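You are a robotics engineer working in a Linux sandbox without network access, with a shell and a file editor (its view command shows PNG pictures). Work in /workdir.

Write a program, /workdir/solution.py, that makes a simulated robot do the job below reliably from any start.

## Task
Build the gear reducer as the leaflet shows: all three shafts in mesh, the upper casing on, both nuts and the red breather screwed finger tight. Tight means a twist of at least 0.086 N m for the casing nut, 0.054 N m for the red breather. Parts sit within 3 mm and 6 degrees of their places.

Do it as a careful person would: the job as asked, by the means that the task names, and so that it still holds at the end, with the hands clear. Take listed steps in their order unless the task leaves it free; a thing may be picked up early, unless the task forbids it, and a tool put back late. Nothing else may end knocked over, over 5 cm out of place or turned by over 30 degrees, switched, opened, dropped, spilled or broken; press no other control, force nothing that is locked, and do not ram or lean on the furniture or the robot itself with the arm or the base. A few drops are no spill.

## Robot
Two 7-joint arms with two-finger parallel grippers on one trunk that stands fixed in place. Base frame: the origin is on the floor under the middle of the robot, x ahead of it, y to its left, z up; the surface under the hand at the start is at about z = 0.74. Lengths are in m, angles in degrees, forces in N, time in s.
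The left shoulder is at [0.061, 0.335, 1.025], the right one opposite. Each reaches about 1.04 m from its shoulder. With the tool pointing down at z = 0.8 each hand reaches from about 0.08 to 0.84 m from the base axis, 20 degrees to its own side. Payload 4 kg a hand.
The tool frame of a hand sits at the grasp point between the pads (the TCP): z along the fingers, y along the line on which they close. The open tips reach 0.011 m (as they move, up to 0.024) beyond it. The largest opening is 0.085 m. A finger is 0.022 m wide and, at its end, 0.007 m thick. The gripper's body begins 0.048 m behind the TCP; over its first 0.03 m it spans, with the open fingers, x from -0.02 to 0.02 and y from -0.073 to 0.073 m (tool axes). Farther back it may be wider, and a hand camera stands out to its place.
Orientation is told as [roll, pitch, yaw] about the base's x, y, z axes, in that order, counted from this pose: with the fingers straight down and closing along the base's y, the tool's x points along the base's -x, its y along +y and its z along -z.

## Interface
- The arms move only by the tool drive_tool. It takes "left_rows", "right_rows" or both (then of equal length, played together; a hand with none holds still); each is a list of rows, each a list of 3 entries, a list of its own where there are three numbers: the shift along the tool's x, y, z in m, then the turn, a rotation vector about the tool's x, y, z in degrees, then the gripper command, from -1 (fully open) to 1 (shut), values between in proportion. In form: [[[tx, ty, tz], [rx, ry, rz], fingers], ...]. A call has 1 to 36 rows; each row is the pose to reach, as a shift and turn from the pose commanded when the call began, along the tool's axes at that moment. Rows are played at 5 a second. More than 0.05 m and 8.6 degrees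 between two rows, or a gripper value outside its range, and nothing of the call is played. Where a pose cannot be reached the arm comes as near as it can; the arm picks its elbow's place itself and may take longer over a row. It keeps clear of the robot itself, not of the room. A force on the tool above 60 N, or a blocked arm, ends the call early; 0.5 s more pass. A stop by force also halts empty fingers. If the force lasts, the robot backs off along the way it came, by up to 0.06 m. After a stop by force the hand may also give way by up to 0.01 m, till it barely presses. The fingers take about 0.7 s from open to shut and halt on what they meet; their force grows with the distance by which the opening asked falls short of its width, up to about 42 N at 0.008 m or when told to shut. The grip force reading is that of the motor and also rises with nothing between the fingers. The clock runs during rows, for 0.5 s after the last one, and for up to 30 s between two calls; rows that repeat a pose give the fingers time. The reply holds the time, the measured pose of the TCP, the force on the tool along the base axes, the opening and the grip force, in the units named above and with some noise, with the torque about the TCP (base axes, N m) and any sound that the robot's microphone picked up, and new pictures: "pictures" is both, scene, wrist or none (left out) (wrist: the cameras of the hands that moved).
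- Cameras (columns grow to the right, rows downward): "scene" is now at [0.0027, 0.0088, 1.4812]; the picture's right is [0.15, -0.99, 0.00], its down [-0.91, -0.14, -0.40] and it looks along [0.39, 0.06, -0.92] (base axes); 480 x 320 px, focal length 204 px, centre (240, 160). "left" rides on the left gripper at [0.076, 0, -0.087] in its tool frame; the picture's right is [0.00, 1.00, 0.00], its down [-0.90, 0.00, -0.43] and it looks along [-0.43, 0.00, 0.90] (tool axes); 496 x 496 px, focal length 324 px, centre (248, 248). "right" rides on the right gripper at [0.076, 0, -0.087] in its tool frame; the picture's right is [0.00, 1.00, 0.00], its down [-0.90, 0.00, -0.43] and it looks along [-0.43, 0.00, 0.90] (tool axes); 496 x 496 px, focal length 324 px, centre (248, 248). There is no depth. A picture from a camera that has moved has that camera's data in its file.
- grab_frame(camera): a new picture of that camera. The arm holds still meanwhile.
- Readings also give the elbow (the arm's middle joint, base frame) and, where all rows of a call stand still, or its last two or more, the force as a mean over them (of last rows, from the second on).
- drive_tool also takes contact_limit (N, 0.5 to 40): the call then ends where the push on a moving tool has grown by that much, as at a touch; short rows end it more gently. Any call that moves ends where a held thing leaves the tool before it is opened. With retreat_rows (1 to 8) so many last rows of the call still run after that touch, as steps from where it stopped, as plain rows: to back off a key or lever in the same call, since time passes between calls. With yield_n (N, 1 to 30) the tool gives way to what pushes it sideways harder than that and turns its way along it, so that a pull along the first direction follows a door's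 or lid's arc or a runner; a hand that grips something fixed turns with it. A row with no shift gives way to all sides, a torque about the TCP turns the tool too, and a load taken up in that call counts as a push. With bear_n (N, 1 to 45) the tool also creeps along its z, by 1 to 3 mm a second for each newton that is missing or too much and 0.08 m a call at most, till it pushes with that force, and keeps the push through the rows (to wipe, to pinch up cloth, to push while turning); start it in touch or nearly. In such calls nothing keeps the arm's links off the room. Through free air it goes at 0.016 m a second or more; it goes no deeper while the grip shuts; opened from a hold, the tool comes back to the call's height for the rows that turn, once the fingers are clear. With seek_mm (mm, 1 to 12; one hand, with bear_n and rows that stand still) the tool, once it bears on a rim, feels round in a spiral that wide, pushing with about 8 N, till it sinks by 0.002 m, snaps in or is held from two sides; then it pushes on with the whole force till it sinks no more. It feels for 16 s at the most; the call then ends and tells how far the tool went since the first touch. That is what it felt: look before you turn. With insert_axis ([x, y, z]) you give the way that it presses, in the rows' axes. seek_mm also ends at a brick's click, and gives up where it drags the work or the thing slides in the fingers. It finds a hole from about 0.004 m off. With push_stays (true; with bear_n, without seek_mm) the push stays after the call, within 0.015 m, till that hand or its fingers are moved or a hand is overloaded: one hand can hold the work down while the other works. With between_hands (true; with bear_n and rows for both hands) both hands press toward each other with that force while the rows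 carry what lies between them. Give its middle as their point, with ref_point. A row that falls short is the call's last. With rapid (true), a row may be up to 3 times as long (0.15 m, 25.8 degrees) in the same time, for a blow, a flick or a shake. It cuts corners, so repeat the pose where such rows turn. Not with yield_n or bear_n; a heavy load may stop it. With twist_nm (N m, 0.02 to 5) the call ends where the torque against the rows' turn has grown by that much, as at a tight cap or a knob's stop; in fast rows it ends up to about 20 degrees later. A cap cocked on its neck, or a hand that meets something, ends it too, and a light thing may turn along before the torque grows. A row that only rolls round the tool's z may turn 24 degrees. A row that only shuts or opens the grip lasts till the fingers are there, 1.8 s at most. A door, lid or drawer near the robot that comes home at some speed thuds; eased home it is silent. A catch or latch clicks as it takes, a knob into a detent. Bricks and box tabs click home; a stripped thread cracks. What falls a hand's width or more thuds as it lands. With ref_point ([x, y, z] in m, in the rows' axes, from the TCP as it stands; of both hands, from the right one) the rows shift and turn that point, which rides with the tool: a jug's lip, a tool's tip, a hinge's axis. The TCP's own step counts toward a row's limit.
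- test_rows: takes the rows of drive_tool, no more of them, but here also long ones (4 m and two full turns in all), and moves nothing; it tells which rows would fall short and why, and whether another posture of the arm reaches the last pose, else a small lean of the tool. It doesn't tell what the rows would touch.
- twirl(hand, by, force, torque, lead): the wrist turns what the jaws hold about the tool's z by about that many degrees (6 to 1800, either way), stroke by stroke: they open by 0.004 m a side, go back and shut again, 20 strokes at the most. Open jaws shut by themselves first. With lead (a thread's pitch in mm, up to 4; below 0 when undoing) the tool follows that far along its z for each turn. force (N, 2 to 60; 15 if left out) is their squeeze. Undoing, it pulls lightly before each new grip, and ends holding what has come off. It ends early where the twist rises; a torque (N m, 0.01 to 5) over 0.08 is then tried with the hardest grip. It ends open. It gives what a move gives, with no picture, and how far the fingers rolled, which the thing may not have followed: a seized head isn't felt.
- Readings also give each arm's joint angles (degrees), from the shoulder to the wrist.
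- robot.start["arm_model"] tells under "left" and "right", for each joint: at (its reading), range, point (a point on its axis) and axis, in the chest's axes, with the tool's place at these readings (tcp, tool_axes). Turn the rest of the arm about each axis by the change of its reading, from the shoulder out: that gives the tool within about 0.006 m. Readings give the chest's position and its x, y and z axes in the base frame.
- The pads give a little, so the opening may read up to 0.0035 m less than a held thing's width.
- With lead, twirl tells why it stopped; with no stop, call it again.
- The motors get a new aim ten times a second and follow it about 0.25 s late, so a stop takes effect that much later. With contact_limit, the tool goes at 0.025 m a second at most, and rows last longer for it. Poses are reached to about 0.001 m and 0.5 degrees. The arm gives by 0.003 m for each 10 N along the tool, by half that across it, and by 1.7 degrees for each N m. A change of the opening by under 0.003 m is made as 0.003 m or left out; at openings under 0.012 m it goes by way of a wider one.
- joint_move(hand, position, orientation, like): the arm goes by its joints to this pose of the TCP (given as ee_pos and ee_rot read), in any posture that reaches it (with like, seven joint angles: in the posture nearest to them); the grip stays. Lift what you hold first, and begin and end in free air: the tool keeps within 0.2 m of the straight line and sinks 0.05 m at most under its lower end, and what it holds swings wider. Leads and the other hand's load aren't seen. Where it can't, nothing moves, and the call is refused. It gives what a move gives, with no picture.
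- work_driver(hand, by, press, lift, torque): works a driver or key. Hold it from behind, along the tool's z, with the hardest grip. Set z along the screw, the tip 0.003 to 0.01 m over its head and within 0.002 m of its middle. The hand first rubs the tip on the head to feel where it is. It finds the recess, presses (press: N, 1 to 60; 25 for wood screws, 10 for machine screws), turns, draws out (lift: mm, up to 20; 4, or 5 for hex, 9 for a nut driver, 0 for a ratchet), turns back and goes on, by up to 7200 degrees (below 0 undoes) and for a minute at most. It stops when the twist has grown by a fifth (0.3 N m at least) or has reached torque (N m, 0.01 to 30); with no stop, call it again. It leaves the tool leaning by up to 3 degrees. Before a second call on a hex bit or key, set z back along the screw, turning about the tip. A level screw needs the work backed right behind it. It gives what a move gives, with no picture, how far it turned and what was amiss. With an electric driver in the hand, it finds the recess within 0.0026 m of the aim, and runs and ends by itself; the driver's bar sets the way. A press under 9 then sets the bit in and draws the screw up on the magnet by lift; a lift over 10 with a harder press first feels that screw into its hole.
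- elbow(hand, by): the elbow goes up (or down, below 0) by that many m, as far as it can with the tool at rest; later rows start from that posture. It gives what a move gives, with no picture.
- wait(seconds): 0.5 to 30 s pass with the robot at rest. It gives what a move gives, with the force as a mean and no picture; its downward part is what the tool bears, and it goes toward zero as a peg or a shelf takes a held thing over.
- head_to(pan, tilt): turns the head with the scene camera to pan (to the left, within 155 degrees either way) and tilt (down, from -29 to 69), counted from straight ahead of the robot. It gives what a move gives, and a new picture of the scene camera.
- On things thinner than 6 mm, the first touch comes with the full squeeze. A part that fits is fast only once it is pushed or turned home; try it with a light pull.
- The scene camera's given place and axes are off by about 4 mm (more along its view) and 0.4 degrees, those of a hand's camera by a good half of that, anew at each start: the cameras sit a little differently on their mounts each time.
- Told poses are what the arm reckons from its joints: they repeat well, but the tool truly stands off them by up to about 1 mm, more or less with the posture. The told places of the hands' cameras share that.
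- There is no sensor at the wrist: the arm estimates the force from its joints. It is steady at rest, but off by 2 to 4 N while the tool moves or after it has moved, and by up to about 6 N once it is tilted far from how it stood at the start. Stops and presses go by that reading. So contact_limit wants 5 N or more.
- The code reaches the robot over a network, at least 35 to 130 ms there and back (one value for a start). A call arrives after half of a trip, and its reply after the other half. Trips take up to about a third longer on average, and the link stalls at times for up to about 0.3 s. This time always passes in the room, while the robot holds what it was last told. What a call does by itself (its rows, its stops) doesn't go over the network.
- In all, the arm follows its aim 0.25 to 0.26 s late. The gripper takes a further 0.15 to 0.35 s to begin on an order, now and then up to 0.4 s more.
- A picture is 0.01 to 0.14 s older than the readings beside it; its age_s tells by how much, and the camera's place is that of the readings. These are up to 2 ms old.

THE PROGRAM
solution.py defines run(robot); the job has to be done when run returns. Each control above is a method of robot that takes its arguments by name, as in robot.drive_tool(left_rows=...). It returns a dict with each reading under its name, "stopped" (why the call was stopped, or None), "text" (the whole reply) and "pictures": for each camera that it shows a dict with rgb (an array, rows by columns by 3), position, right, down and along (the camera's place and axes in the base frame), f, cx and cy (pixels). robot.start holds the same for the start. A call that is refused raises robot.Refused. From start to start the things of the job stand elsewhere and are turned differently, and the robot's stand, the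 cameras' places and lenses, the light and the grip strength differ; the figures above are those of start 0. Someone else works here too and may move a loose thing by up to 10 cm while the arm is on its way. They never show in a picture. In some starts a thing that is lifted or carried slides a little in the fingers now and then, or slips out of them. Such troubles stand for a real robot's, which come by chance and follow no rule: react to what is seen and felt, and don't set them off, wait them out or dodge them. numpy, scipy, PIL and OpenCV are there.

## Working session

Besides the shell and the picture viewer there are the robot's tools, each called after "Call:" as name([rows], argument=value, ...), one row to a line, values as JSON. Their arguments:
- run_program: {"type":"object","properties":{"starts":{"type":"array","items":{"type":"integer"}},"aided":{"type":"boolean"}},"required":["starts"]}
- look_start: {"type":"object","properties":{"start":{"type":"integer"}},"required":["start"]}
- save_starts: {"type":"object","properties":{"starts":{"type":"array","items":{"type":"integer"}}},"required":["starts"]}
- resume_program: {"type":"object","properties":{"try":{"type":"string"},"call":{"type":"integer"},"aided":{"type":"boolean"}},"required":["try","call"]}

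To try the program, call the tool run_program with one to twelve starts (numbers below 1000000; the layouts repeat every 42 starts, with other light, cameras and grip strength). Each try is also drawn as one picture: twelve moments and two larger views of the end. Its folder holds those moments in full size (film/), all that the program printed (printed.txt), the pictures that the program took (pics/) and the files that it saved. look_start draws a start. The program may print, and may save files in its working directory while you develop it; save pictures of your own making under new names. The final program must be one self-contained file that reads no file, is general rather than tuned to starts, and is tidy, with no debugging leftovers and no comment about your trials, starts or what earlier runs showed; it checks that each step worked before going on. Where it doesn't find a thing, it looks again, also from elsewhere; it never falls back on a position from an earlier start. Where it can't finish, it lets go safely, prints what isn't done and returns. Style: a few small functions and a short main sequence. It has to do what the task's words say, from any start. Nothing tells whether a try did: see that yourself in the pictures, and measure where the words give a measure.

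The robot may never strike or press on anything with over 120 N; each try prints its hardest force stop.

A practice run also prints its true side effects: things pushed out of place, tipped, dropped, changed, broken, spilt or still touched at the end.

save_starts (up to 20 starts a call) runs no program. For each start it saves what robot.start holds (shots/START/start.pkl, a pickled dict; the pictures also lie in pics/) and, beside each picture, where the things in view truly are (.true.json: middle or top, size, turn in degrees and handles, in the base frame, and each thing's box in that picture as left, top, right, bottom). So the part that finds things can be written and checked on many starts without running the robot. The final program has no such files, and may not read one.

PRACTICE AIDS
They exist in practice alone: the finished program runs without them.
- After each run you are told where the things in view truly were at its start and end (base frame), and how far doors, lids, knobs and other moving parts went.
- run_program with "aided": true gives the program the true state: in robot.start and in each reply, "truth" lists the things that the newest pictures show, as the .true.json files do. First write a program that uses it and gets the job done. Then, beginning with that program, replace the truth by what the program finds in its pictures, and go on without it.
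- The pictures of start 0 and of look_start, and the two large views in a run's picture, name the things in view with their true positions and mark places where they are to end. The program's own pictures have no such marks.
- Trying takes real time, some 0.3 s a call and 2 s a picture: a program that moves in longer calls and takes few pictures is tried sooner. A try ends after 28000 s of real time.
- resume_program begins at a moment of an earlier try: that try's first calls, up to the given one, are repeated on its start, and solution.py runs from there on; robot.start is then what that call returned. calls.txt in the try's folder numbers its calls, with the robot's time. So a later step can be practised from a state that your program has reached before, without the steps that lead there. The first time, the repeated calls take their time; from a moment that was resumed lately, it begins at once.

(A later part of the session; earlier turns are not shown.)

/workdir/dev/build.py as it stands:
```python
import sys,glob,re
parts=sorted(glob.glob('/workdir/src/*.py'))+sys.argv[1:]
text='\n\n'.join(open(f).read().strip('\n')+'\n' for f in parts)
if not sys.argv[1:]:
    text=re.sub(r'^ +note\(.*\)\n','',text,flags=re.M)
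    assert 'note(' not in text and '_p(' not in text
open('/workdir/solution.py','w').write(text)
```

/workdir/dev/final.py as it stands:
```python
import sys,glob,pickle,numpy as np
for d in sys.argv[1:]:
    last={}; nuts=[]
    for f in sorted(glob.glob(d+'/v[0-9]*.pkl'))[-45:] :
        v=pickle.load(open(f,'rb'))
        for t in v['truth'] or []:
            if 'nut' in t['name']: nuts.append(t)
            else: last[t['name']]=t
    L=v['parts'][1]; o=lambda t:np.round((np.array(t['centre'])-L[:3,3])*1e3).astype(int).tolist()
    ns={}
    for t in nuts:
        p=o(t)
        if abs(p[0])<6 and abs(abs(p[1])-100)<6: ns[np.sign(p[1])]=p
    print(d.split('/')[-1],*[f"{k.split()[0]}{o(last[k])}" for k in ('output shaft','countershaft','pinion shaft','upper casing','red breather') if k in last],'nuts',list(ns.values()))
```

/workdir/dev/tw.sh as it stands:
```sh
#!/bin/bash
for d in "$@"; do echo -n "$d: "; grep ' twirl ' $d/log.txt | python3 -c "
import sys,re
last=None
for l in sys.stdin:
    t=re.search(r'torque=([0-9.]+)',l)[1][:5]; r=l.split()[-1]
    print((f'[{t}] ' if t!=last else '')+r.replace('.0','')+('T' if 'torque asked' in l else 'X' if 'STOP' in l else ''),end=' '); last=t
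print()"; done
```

Call:
run_program(starts=[194,195,196,197,198,199], aided=true)

```text
start 194: the program ran to its end; ended at 1805 s after 754 calls; force stops 0; side effects: none; picture: runs/052_start194/film.png
truly, at the start (base frame, m): output shaft middle [0.621, 0.137, 0.762], turned 116.0 degrees; countershaft middle [0.476, 0.406, 0.772], turned -84.0 degrees; pinion shaft middle [0.508, 0.317, 0.782], turned -87.0 degrees; upper casing middle [0.658, -0.218, 0.764], turned 64.0 degrees; casing nut middle [0.422, 0.108, 0.745], turned -10.0 degrees; casing nut middle [0.629, 0.06, 0.745], turned 27.0 degrees; red breather middle [0.608, -0.369, 0.75], turned -24.0 degrees; shaft rest middle [0.526, 0.24, 0.758], turned -87.0 degrees; plug block middle [0.495, -0.38, 0.746], turned -90.0 degrees
truly, at the end (base frame, m): output shaft middle [0.545, -0.095, 0.794], turned -90.0 degrees; pinion shaft middle [0.516, -0.005, 0.794], turned -90.0 degrees; upper casing middle [0.53, -0.058, 0.818], turned -90.0 degrees; casing nut middle [0.53, 0.042, 0.821], turned 50.0 degrees; red breather middle [0.53, -0.072, 0.848], turned -136.0 degrees; plug block middle [0.495, -0.38, 0.746], turned -90.0 degrees
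the left arm: stopped in row 7 (left hand): the held thing left the tool
the left arm: stopped in row 6 (left hand): the held thing left the tool
the left arm: stopped in row 6 (left hand): the held thing left the tool
the casing nut is not where it was
The gear reducer is built.

start 195: the program ran to its end; ended at 1126 s after 390 calls; force stops 0; side effects: none; picture: runs/052_start195/film.png
truly, at the start (base frame, m): output shaft middle [0.606, 0.114, 0.762], turned 31.0 degrees; countershaft middle [0.662, -0.095, 0.772], turned 180.0 degrees; pinion shaft middle [0.404, 0.284, 0.782], turned -102.0 degrees; upper casing middle [0.64, -0.3, 0.764], turned -95.0 degrees; casing nut middle [0.375, -0.339, 0.745], turned 95.0 degrees; casing nut middle [0.607, -0.022, 0.745], turned 141.0 degrees; red breather middle [0.551, -0.257, 0.75], turned 145.0 degrees; shaft rest middle [0.401, 0.205, 0.758], turned -102.0 degrees; plug block middle [0.445, -0.38, 0.746], turned -90.0 degrees
truly, at the end (base frame, m): output shaft middle [0.495, -0.095, 0.794], turned -90.0 degrees; countershaft middle [0.48, -0.05, 0.794], turned -90.0 degrees; pinion shaft middle [0.467, -0.005, 0.794], turned -90.0 degrees; upper casing middle [0.48, -0.058, 0.818], turned -90.0 degrees; casing nut middle [0.48, -0.158, 0.821], turned -52.0 degrees; red breather middle [0.48, -0.072, 0.848], turned -144.0 degrees; plug block middle [0.445, -0.38, 0.746], turned -90.0 degrees
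The gear reducer is built.

start 196: the program ran to its end; ended at 1190 s after 420 calls; force stops 0; side effects: none; picture: runs/052_start196/film.png
truly, at the start (base frame, m): output shaft middle [0.544, 0.061, 0.768], turned 155.0 degrees; countershaft middle [0.364, 0.088, 0.772], turned -73.0 degrees; pinion shaft middle [0.457, 0.332, 0.782], turned -61.0 degrees; upper casing middle [0.605, -0.318, 0.764], turned 140.0 degrees; casing nut middle [0.575, -0.115, 0.745], turned 49.0 degrees; casing nut middle [0.43, -0.308, 0.745], turned 103.0 degrees; red breather middle [0.597, -0.035, 0.75], turned 56.0 degrees; shaft rest middle [0.507, 0.27, 0.758], turned -61.0 degrees; plug block middle [0.445, -0.38, 0.746], turned -90.0 degrees; leaflet middle [0.775, 0.038, 0.873], turned -91.0 degrees
truly, at the end (base frame, m): upper casing middle [0.481, -0.058, 0.818], turned -90.0 degrees; red breather middle [0.481, -0.072, 0.848], turned -130.0 degrees; plug block middle [0.444, -0.38, 0.746], turned -90.0 degrees; shaft rest middle [0.507, 0.27, 0.758], turned -61.0 degrees
The gear reducer is built.

start 197: the program ran to its end; ended at 1893 s after 843 calls; force stops 0; side effects: none; picture: runs/052_start197/film.png
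truly, at the start (base frame, m): output shaft middle [0.667, 0.137, 0.762], turned -16.0 degrees; countershaft middle [0.438, 0.292, 0.772], turned -79.0 degrees; pinion shaft middle [0.599, 0.386, 0.782], turned -93.0 degrees; upper casing middle [0.676, -0.126, 0.764], turned 92.0 degrees; casing nut middle [0.338, -0.217, 0.745], turned 48.0 degrees; casing nut middle [0.458, -0.183, 0.745], turned 22.0 degrees; red breather middle [0.416, -0.031, 0.75], turned -87.0 degrees; plug block middle [0.495, -0.28, 0.746], turned -90.0 degrees; shaft rest middle [0.609, 0.307, 0.758], turned -93.0 degrees
truly, at the end (base frame, m): upper casing middle [0.53, 0.042, 0.818], turned -90.0 degrees; red breather middle [0.53, 0.028, 0.848], turned -21.0 degrees; plug block middle [0.492, -0.279, 0.746], turned -90.0 degrees
the left arm: stopped in row 18 (left hand): the held thing left the tool
the right arm: stopped in row 12 (right hand): the held thing left the tool
the right arm: stopped in row 6 (right hand): the held thing left the tool
the right arm: stopped in row 9 (right hand): the held thing left the tool
the right arm: stopped in row 5 (right hand): the held thing left the tool
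The gear reducer is built.

start 198: the program ran to its end; ended at 1560 s after 634 calls; force stops 0; side effects: none; picture: runs/052_start198/film.png
truly, at the start (base frame, m): output shaft middle [0.286, 0.292, 0.762], turned 18.0 degrees; countershaft middle [0.303, 0.121, 0.772], turned 136.0 degrees; pinion shaft middle [0.417, 0.404, 0.782], turned -53.0 degrees; upper casing middle [0.522, -0.268, 0.764], turned -58.0 degrees; casing nut middle [0.57, -0.017, 0.745], turned 146.0 degrees; casing nut middle [0.269, -0.166, 0.745], turned 84.0 degrees; red breather middle [0.327, -0.274, 0.75], turned 173.0 degrees; shaft rest middle [0.475, 0.35, 0.758], turned -53.0 degrees; plug block middle [0.395, -0.28, 0.746], turned -90.0 degrees; leaflet middle [0.756, 0.013, 0.873], turned -86.0 degrees
truly, at the end (base frame, m): output shaft middle [0.446, 0.005, 0.794], turned -90.0 degrees; pinion shaft middle [0.416, 0.095, 0.794], turned -90.0 degrees; upper casing middle [0.43, 0.042, 0.818], turned -90.0 degrees; casing nut middle [0.43, 0.142, 0.821], turned -69.0 degrees; red breather middle [0.43, 0.028, 0.848], turned 12.0 degrees; shaft rest middle [0.476, 0.351, 0.758], turned -52.0 degrees; plug block middle [0.395, -0.28, 0.746], turned -90.0 degrees
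the right arm: stopped in row 15 (right hand): the held thing left the tool
the left arm: stopped in row 11 (left hand): the held thing left the tool
the upper casing is not where it was
The gear reducer is built.

start 199: the program ran to its end; ended at 1332 s after 494 calls; force stops 0; side effects: none; picture: runs/052_start199/film.png
truly, at the start (base frame, m): output shaft middle [0.697, 0.157, 0.762], turned -60.0 degrees; countershaft middle [0.619, -0.069, 0.772], turned -44.0 degrees; pinion shaft middle [0.431, 0.321, 0.782], turned -80.0 degrees; upper casing middle [0.675, -0.347, 0.764], turned -87.0 degrees; casing nut middle [0.628, 0.02, 0.745], turned 45.0 degrees; casing nut middle [0.391, -0.168, 0.745], turned 149.0 degrees; red breather middle [0.469, -0.294, 0.75], turned -31.0 degrees; shaft rest middle [0.458, 0.247, 0.758], turned -80.0 degrees; plug block middle [0.495, -0.38, 0.746], turned -90.0 degrees
truly, at the end (base frame, m): output shaft middle [0.545, -0.095, 0.794], turned -90.0 degrees; pinion shaft middle [0.517, -0.005, 0.794], turned -90.0 degrees; upper casing middle [0.53, -0.058, 0.818], turned -90.0 degrees; casing nut middle [0.53, 0.042, 0.821], turned -176.0 degrees; red breather middle [0.53, -0.072, 0.848], turned -73.0 degrees; plug block middle [0.495, -0.38, 0.746], turned -90.0 degrees
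the casing nut is not where it was
The gear reducer is built.
```

```bash
cd /workdir; python3 dev/final.py runs/052_*; dev/tw.sh runs/052_*
```

```text
052_start194 output[15, -36, 0] countershaft[0, 9, 0] pinion[-14, 54, 0] upper[0, 1, 24] red[0, -13, 54] nuts [[0, -99, 27], [0, 101, 27]]
052_start195 output[15, -36, -1] countershaft[0, 9, -1] pinion[-13, 54, -1] upper[0, 1, 23] red[0, -13, 53] nuts [[0, -99, 26], [0, 101, 26]]
052_start196 output[15, -37, 0] countershaft[0, 8, 0] pinion[-14, 53, 0] upper[1, 0, 24] red[1, -14, 54] nuts [[0, -100, 27], [0, 100, 27]]
052_start197 output[15, -37, 0] countershaft[0, 8, 0] pinion[-13, 53, 0] upper[0, 0, 24] red[0, -14, 54] nuts [[0, 100, 27], [0, -100, 27]]
052_start198 output[16, -37, 0] countershaft[1, 8, 0] pinion[-14, 53, 0] upper[0, 0, 24] red[0, -14, 54] nuts [[0, -100, 27], [0, 100, 27]]
052_start199 output[15, -37, -1] countershaft[0, 8, -1] pinion[-13, 53, -1] upper[0, 0, 23] red[0, -14, 53] nuts [[0, -100, 26], [0, 100, 26]]
runs/052_start194: [0.22] 90X 540 540 540 95T 2T 540 540 540 175T 1T [0.18] 540 540 210T 0T 
runs/052_start195: [0.179] 540 540 540 188T 2T [0.178] 540 540 540 185T 2T [0.18] 540 540 220T 0T 
runs/052_start196: [0.186] 540 540 540 189T 2T 540 540 540 185T 2T [0.18] 540 540 194T 0T 
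runs/052_start197: [0.22] 540 540 540 184T 1T 540 540 540 184T 2T [0.18] 540 540 226T 2T 
runs/052_start198: [0.197] 540 540 540 163T 2T [0.191] 540 540 540 184T 2T [0.18] 540 540 205T 2T 
runs/052_start199: [0.170] 540 540 540 180T 2T [0.174] 540 540 540 184T 2T [0.172] 540 540 210T 2T 
```

```bash
cd /workdir && python3 dev/build.py && wc -l solution.py && awk 'length>120' solution.py | wc -l && grep -n -i -E "truth|pickle|open\(|debug|trial|start [0-9]" solution.py | head; diff -r src dev/src_051 && echo same
```

```text
1750 solution.py
0
same
```

```bash
cd /workdir && sed -n 1,420p solution.py
```

```text
"""Builds the gear reducer: three shafts, the upper casing, two nuts and the breather."""
import functools
import itertools
from contextlib import suppress
from dataclasses import dataclass, field

import cv2
import numpy as np
from scipy.linalg import block_diag
from scipy.ndimage import binary_fill_holes, maximum_filter1d, uniform_filter1d
from scipy.sparse.csgraph import dijkstra
from scipy.spatial import ConvexHull, cKDTree
from scipy.spatial.transform import Rotation

MM = 0.001
DEG = np.pi / 180
BENCH = 0.74
X, Y, Z = np.eye(3)
DOWN = np.diag([-1.0, 1.0, -1.0])
norm = np.linalg.norm


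# ---------------------------------------------------------------- poses

def unit(v):
    return np.asarray(v, float) / max(norm(v), 1e-12)


def rot(vector):
    return Rotation.from_rotvec(vector).as_matrix()


def rotvec(matrix):
    return Rotation.from_matrix(np.array(matrix)).as_rotvec()


def wrap(angle, period=2 * np.pi):
    return (angle + period / 2) % period - period / 2


def pose(p=(0, 0, 0), R=np.eye(3)):
    T = np.eye(4)
    T[:3, :3], T[:3, 3] = R, p
    return T


def inv(T):
    return pose(-T[:3, :3].T @ T[:3, 3], T[:3, :3].T)


def place(T, points):
    return np.asarray(points, float) @ T[:3, :3].T + T[:3, 3]


def shifted(T, by):
    return pose(T[:3, 3] + by, T[:3, :3])


def turned(T, by, about=None):
    """T turned by a rotation vector in the outer axes, about a point (its own origin if none)."""
    about = T[:3, 3] if about is None else about
    return pose(about + rot(by) @ (T[:3, 3] - about), rot(by) @ T[:3, :3])


def swing(a, b):
    """The least rotation vector that takes direction a to direction b."""
    cross = np.cross(a, b)
    return unit(cross) * np.arctan2(norm(cross), np.dot(a, b))


def frame(y, z):
    """Axes with this y, and z as near to the given one as it can be."""
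    x = unit(np.cross(y, z))
    return np.column_stack([x, unit(y), np.cross(x, unit(y))])


def nudged(T, step):
    return pose(T[:3, 3] + step[:3], rot(step[3:6]) @ T[:3, :3])


def difference(A, B):
    """The step, a shift and a rotation vector, that nudges B to A."""
    return np.r_[A[:3, 3] - B[:3, 3], rotvec(A[:3, :3] @ B[:3, :3].T)]


def levelled(T):
    """T with its z pointing straight up, or down if that is nearer."""
    return turned(T, swing(T[:3, 2], Z * np.sign(T[2, 2])))


def gap(A, B):
    """Distance and angle between two poses."""
    return norm(A[:3, 3] - B[:3, 3]), norm(rotvec(A[:3, :3].T @ B[:3, :3]))


# ---------------------------------------------------------------- shapes

def box(xs, ys, zs):
    return np.array(list(itertools.product(xs, ys, zs)), float)


def ring(radius, z, x=0.0, y=0.0, sides=32, phase=0.0):
    a = np.arange(sides) * 2 * np.pi / sides + phase
    return np.column_stack([x + radius * np.cos(a), y + radius * np.sin(a), np.full(sides, z)])


def drum(radius, zs, x=0.0, y=0.0, sides=32):
    return np.vstack([ring(radius, z, x, y, sides) for z in zs])


def slab(outline, ys):
    """An outline in x and z, drawn out along y."""
    return np.array([(x, y, z) for x, z in outline for y in ys], float)


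class Shape:
    """A thing made of convex solids, each a colour and its corners in mm, and of rims drawn on it.

    A rim is a ring of points on a face with the sign of that face's normal along z.
    """

    def __init__(self, solids, rims=(), step=1.5 * MM):
        self.colours = [colour for colour, _ in solids]
        self.corners = [np.asarray(points) * MM for _, points in solids]
        hulls = [ConvexHull(points) for points in self.corners]
        planes = [np.unique(hull.equations.round(7), axis=0) for hull in hulls]
        self.planes = np.vstack(planes)
        self.first = np.cumsum([0] + [len(p) for p in planes[:-1]])
        self.middles = np.array([points.mean(0) for points in self.corners])
        lines = [(*line, k) for k, hull in enumerate(hulls) for line in self._creases(hull)]
        lines += [(a * MM, b * MM, side * Z, side * Z, -1)
                  for points, side in rims for a, b in zip(points, np.roll(points, 1, 0))]
        rows = []
        for a, b, n1, n2, k in lines:
            count = max(1, round(norm(b - a) / step))
            rows += [(*(a + (b - a) * (i + 0.5) / count), *unit(b - a), *n1, *n2, k) for i in range(count)]
        rows = np.array(rows)
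        inside = self.depths(rows[:, :3]) < 0.05 * MM
        inside[np.arange(len(rows)), rows[:, 12].astype(int)] = False
        rows = rows[~inside.any(1) | (rows[:, 12] < 0)]
        self.points, self.tangents, self.n1, self.n2 = np.split(rows[:, :12], 4, axis=1)
        bend = np.sum(self.n1 * self.n2, 1)
        self.sharp = (bend < np.cos(25 * DEG)) | (rows[:, 12] < 0)
        self.radius, self.low, self.high = norm(self.points, axis=1).max(), self.points.min(0), self.points.max(0)

    @staticmethod
    def _creases(hull):
        for i, neighbours in enumerate(hull.neighbors):
            for k, j in enumerate(neighbours):
                n1, n2 = hull.equations[i, :3], hull.equations[j, :3]
                if j > i and n1 @ n2 < 0.99999:
                    yield *hull.points[np.delete(hull.simplices[i], k)], n1, n2

    def depths(self, points):
        """How far each point is outside each solid (below 0: inside)."""
        return np.maximum.reduceat(points @ self.planes[:, :3].T + self.planes[:, 3], self.first, axis=1)

    def distances(self, points, reach):
        """How far each point is outside the shape (below 0: inside); points beyond this reach count as that far."""
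        result = np.full(len(points), reach)
        near = np.all((points > self.low - reach) & (points < self.high + reach), axis=1)
        if near.any():
            result[near] = np.minimum(self.depths(points[near]).min(1), reach)
        return result

    def near_line(self, eye, points):
        """Whether a line from the eye to any of the points passes through the sphere round this shape."""
        rays = points - eye
        t = np.clip(-rays @ eye / np.sum(rays ** 2, 1), 0, 1)
        return norm(eye + rays * t[:, None], axis=1).min() < self.radius

    def hides(self, eye, points, grown):
        """Which points this shape, grown by that much, hides from the eye."""
        a = (self.planes[:, :3] @ eye + self.planes[:, 3] - grown).astype(np.float32)
        b = (points @ self.planes[:, :3].T + self.planes[:, 3] - grown).astype(np.float32)
        t = a / np.where(a == b, 1e-12, a - b)
        enter = np.where(a > 0, np.where(b > 0, 2, t), 0)
        leave = np.where((a <= 0) & (b > 0), t, 1)
        return (np.maximum.reduceat(enter, self.first, 1) < np.minimum.reduceat(leave, self.first, 1)).any(1)

    def edges(self, eye):
        """Indices of the edge points that show from the eye."""
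        front1 = np.sum((eye - self.points) * self.n1, 1) > 0
        front2 = np.sum((eye - self.points) * self.n2, 1) > 0
        index = np.flatnonzero((front1 != front2) | (self.sharp & front1))
        return index[~self.hides(eye, self.points[index], -0.15 * MM)]


# ---------------------------------------------------------------- the parts (mm)

STUDS = (100, -100)
SEATS = (37, -8, -53)
SPLIT, STUD_TOP, BOSS, VENT_X, VENT_Z = 54, 31, 22, 14, 47.8
BOTH = (-1, 1)


def lower_casing():
    """Origin in the split plane, midway between the studs; x towards the output end."""
    solids = [("steel", box((-134, 134), (-59.8, 59.8), (-53, -43.4))),
              ("green", box((-96, 91.3), (-44, 44), (-52.9, -38.4)))]
    solids += [("green", box(xs, (-19.2, 19.2), (-38.4, 0))) for xs in ((-82, -76.4), (73, 79))]
    seats = sorted(SEATS)
    walls = [-82, *[x + s * 13.5 for x in seats for s in BOTH], 79]
    lips = [-72, *[x + s * 8 for x in seats for s in BOTH], 56]
    for s in BOTH:
        solids += [("green", box((s * 114.9, -82 if s < 0 else 79), (-14.8, 14.8), (-10.6, 0))),
                   ("steel", drum(4.6, (0, STUD_TOP), s * STUDS[0])),
                   ("green", box((-82, 79), (s * 19.2, s * 28.3), (-38.4, -12)))]
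        solids += [("steel", drum(4.2, (-38.4, -35), x, s * 38, 12)) for x in (-85, 82.2)]
        solids += [("steel", drum(radius, zs, x, s * 48.1, sides)) for x in (-123.2, 123.2)
                   for radius, zs, sides in ((8.1, (-43.4, -42.5), 16), (7, (-42.5, -37), 6))]
        for i in range(0, 8, 2):
            a, b = walls[i:i + 2]
            outline = [(a, 0), (b, 0), (min(b + 9, 79), -12), (max(a - 9, -82), -12)]
            solids += [("green", slab(outline, (s * 19.2, s * 28.3))),
                       ("green", box(lips[i:i + 2], (s * 29.8, s * 32.3), (-7, 0.4)))]
    return Shape(solids, step=3 * MM)


def upper_casing():
    """Origin and axes as those of the lower casing, once it is on."""
    hood = [(x + r * np.cos(a), r * np.sin(a) + 1.1 * (0 < a < 3))
            for x, r in ((-55, 24.5), (-8.9, 38.75), (37.7, 38.75)) for a in np.linspace(0, np.pi, 17)]
    sides = [(-71.4, 0), (-71.4, 13.4), (-66.4, 18.4), (50.2, 18.4), (55.2, 13.4), (55.2, 0)]
    solids = [slab(hood, (-23.75, 23.75)), slab(sides, (-33, 33)), drum(10.4, (30, VENT_Z), VENT_X),
              np.vstack([drum(13.9, (0, 7.5), x) for x in STUDS]), *[drum(11.8, (7.5, BOSS), x) for x in STUDS]]
    holes = [ring(5.7, BOSS, x) for x in STUDS] + [ring(5.7, VENT_Z, VENT_X)]
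    return Shape([("green", s) for s in solids], [(hole, 1) for hole in holes], step=2 * MM)


def gear(colour, teeth, side, phase=0.0):
    zs, pitch = (2.1 * side, 15.9 * side), 1.25 * teeth
    flank = ((pitch - 3.6, 2.2 if teeth > 12 else 1.8), (pitch - 0.4, 1.9), (pitch + 2.25, 0.65))
    tooth = np.array([(x, s * y, z) for x, y in flank for s in BOTH for z in zs])
    turns = np.arange(teeth) * 2 * np.pi / teeth + phase
    return [(colour, drum(pitch - 3.15, zs, sides=24))] + [(colour, tooth @ rot(Z * a).T) for a in turns]


def shaft(gears, end=None):
    """Origin midway between the bearings, z along the axis, the long end towards -z."""
    solids = [drum(12.85, (s * 20.4, s * 27.7)) for s in BOTH] + [drum(7, (-20.4, 20.4), sides=24)]
    solids += [drum(4.8, (-27.7, -end), sides=24)] if end else []
    seals = [(ring(r, s * 27.7), s) for s in BOTH for r in (7, 10.5)]
    return Shape([("steel", s) for s in solids] + gears, seals)


def breather():
    """Origin under the hexagon, z towards the cap, x towards a flat."""
    return Shape([("red", drum(4.45, (-7, 0))), ("red", drum(10.9, (0, 8.8), sides=6)[:, [1, 0, 2]]),
                  ("steel", drum(6, (8.8, 11.85))),
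                  ("red", np.vstack([drum(9.85, (11.85, 16)), ring(6.65, 18.85)]))], step=MM)


def nut():
    """Origin in the middle, x towards a flat; made of wedges round the bore."""
    def wedge(middle):
        return [(r * np.cos(a), r * np.sin(a), z) for a in (middle + np.array([-7.5, 0, 7.5])) * DEG
                for r in (5.6, 8.1 / np.cos(wrap(a, 60 * DEG))) for z in (-4.8, 4.8)]

    return Shape([("steel", wedge(middle)) for middle in range(0, 360, 15)], step=MM)


def tip_reach(width):
    """How far the finger tips reach beyond the TCP at an opening, both in m."""
    return np.sqrt(0.0575 ** 2 - (width / 2 - 0.0055) ** 2) - 0.033


@functools.cache
def hand_shape(width, wrist=False):
    """The gripper at an opening in whole mm, with or without the wrist and its camera, in the tool's axes."""
    y, t = width / 2, tip_reach(width * MM) / MM
    solids = [box((-20, 20), (-38, 38), (-78, -48)), drum(44, (-150, -78), sides=12)]
    if wrist:
        solids += [drum(48, (-350, -150), sides=12), box((40, 80), (-45, 45), (-160, -120)),
                   box((-58, -30), (-20, 20), (-122, -78)),
                   slab(((40, -120), (40, -100), (88, -80), (95, -120)), (-22, 22))]
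    for s in BOTH:
        pad = [(k * x, z) for k in BOTH for x, z in ((11, t - 37.5), (11, t - 3), (8, t))]
        solids += [slab(pad, (s * y, s * (y + 7.5))),
                   box((-7.5, 7.5), (s * (y + 7.5), s * (y + 14)), (t - 40, t - 5))]
        for half, ends in ((19.5, ((y + 7.5, t - 44), (12.7, -77))), (13.5, ((y + 25, t - 51), (y + 7.5, t - 44))),
                           (13.5, ((y + 25, t - 51), (62, -85), (31, -85)))):
            solids += [np.vstack([drum(7, (-half, half), s * a, b, sides=8)[:, [2, 0, 1]] for a, b in ends])]
    return Shape([("black", s) for s in solids], step=4 * MM)


LOWER, UPPER, BREATHER, NUT = lower_casing(), upper_casing(), breather(), nut()
OUTPUT, PINION = shaft(gear("gold", 24, 1), 58), shaft(gear("steel", 12, 1), 55.8)
COUNTER = shaft(gear("steel", 24, 1) + gear("steel", 12, -1, -7.5 * DEG))
BLOCK = Shape([("white", box((-25, 25), (-22, 22), (-11.5, 0)))], [(ring(5.6, 0), 1)])
REST = Shape([("wood", box((-105, 105), (-34, 34), (0, 4)))]
             + [("wood", box((-105, 105), (s * 19.5, s * 28.5), (4, 36))) for s in BOTH], step=3 * MM)
LEAFLET = Shape([("print", np.vstack([box((-210, 210), (-96.5, 96.5), (0,)), box((-210, 210), (53,), (265,))]))],
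                step=6 * MM)


# ---------------------------------------------------------------- fitting shapes to pictures

FREE, LEVEL = (20, 20, 20, 30, 30, 30), (20, 20, 20, 0.05, 0.05, 30)


def ramp(x, nought, one):
    return np.clip((x - nought) / (one - nought), 0, 1)


def camera_pose(picture):
    u, _, vt = np.linalg.svd(np.column_stack([picture["right"], picture["down"], picture["along"]]))
    return pose(picture["position"], u @ vt)


class View:
    """A picture with the pose of its camera, and the things (shape, pose) known to be in the way or on the bench."""

    def __init__(self, picture, told, mount=np.eye(4), blockers=(), known=()):
        self.told, self.mount, self.blockers, self.known = told, mount, list(blockers), list(known)
        self.rgb, self.f = picture["rgb"], picture["f"]
        self.centre = np.array([picture["cx"], picture["cy"]]) - 0.5
        self.size = np.array(self.rgb.shape[1::-1])

    @property
    def T(self):
        return self.told @ self.mount

    @property
    def eye(self):
        return self.T[:3, 3]

    def pixels(self, points):
        q = place(inv(self.T), points)
        return q[..., :2] / np.maximum(q[..., 2:], MM) * self.f + self.centre

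    def on_plane(self, pixels, z):
        rays = np.insert((np.asarray(pixels) - self.centre) / self.f, 2, 1, axis=-1) @ self.T[:3, :3].T
        return self.eye + rays * (z - self.eye[2]) / np.minimum(rays[..., 2:], -0.01)

    def shows(self, points, others=()):
        """Which points lie in the picture with nothing in front of them."""
        uv = self.pixels(points)
        free = np.all((uv > 3) & (uv < self.size - 4), axis=1)
        for shape, T in [*self.blockers, *others]:
            if free.any() and shape.near_line(place(inv(T), self.eye), place(inv(T), points[free])):
                free[free] = ~shape.hides(place(inv(T), self.eye), place(inv(T), points[free]), 0.2 * MM)
        return free

    def covered(self, bodies, colours=None, grown=3):
        """The mask of the pixels that these (shape, pose) cover, or their solids of some colours."""
        mask = np.zeros(self.rgb.shape[:2], np.uint8)
        for shape, T in bodies:
            for colour, corners in zip(shape.colours, shape.corners):
                points = place(T, corners)
                points = points[(points - self.eye) @ self.T[:3, 2] > 0.01]
                if len(points) > 2 and (colours is None or colour in colours):
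                    cv2.fillConvexPoly(mask, cv2.convexHull(self.pixels(points).round().astype(np.int32)), 1)
        return cv2.dilate(mask, np.ones((2 * grown + 1,) * 2, np.uint8)) > 0

    def within(self, zone):
        """The mask of the pixels that look at a zone of the bench, given by two corners."""
        spots = self.on_plane(np.dstack(np.meshgrid(*map(np.arange, self.size))), BENCH)[..., :2]
        return np.all((spots > zone[0]) & (spots < zone[1]), axis=2)

    def colours(self):
        """For each colour, how much each pixel has it (0 to 1), judged against the bench."""
        logs = np.log(cv2.GaussianBlur(self.rgb.astype(np.float32), (0, 0), 1.0) + 8)
        free = ~self.covered(self.blockers + self.known)
        bench = self.within([(0.25, -0.58), (0.69, 0.58)]) & free
        r, g, b = cv2.split(logs - np.median(logs[bench if bench.mean() > 0.05 else free], axis=0))
        green, warm, light = g - (r + b) / 2, ramp(r - b, 0.3, 0.5), (r + g + b) / 3
        grey = ramp(green, -0.02, -0.055) * (1 - warm)
        glint = ramp(abs(light - cv2.medianBlur(light, 5)) + abs(light - cv2.blur(light, (9, 9))), 0.1, 0.25)
        bright = np.maximum(ramp(light, -0.4, -0.1) * ramp(r - b, -0.02, 0.05), ramp(light, 0.15, 0.3))
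        shares = {"green": ramp(green, 0.05, 0.12) * ramp(r - b, 0.3, 0.1), "gold": warm * ramp(green, 0.06, 0.13),
                  "wood": warm * ramp(abs(green), 0.16, 0.08), "red": warm * ramp(green, -0.15, -0.3),
                  "white": grey * bright, "steel": np.maximum(grey, glint * (1 - warm) * ramp(green, 0.08, 0.03))}
        return {colour: share.astype(np.float16) for colour, share in shares.items()}

    def slopes(self):
        """How brightness and hue change along the columns and the rows, in 32nds; raised where it is dark."""
        r, g, b = cv2.split(cv2.GaussianBlur(self.rgb.astype(np.float32), (0, 0), 0.7))
        channels = np.dstack([(r + g + b) / 3, 2 * g - r - b, r - b])
        gain = np.clip(200 / (cv2.GaussianBlur(channels[..., 0], (0, 0), 6) + 30), 1, 3)
        return [(cv2.Scharr(channels, -1, i, 1 - i) * gain[..., None]).astype(np.int16) for i in (1, 0)]

    def edges_of(self, shape, T, others=()):
        index = shape.edges(place(inv(T), self.eye))
        return index[self.shows(place(T, shape.points[index]), others)]

    def match(self, points, tangents, sigma):
        """For each edge point: the nearest edge's offset, its weight, and how the point's shift changes it."""
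        uv = self.pixels(points)
        along = self.pixels(points + tangents * 0.1 * MM) - uv
        n = along[:, ::-1] * (1, -1) / np.maximum(norm(along, axis=1, keepdims=True), 1e-9)
        steps = np.arange(-np.ceil(2.5 * sigma) - 1, np.ceil(2.5 * sigma) + 2)
        grid = (uv[:, None] + steps[:, None] * n[:, None]).astype(np.float32)
        gx, gy = [cv2.remap(g, grid, None, cv2.INTER_LINEAR) / 32 for g in self.slopes]
        across = norm(gx * n[:, 0, None, None] + gy * n[:, 1, None, None], axis=2)
        parallel = (across ** 2 / (np.sum(gx ** 2 + gy ** 2, 2) + 1e-6))[:, 1:-1]
        low, mid, high = across[:, :-2], across[:, 1:-1], across[:, 2:]
        offset = steps[1:-1] + np.clip(0.5 * (low - high) / np.minimum(low - 2 * mid + high, -1e-6), -0.5, 0.5)
        weight = (mid >= low) * (mid > high) * mid ** 2 / (mid ** 2 + 36) * parallel ** 3
        weight = weight * np.exp(-0.5 * (offset / sigma) ** 2)
        best = np.arange(len(uv)), weight.argmax(1)
        q = place(inv(self.T), points)
        rate = np.column_stack([n, -np.sum(n * q[:, :2], 1) / q[:, 2]]) * self.f / q[:, 2:] @ self.T[:3, :3].T
        return offset[best], weight[best], rate

    def edge_support(self, shape, T, others):
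        """How well the picture has the shape's edges, in the direction in which it has them least (0 to 1)."""
        index = self.edges_of(shape, T, others)
        if len(index) <= 10:
            return 0
        _, weight, rate = self.match(place(T, shape.points[index]), shape.tangents[index] @ T[:3, :3].T, 1.2)
        shares = (rate @ self.T[:3, :3] @ ring(1, 0, sides=8).T) ** 4
        return np.min(weight @ shares / shares.sum(0))

    def colour_support(self, shape, T):
        """How well the picture has each of the shape's colours where only that one would show (0 to 1)."""
        masks = {colour: self.covered([(shape, T)], {colour}, 0) for colour in set(shape.colours)}
        masks = {colour: mask & (sum(masks.values()) == 1) for colour, mask in masks.items()}
```

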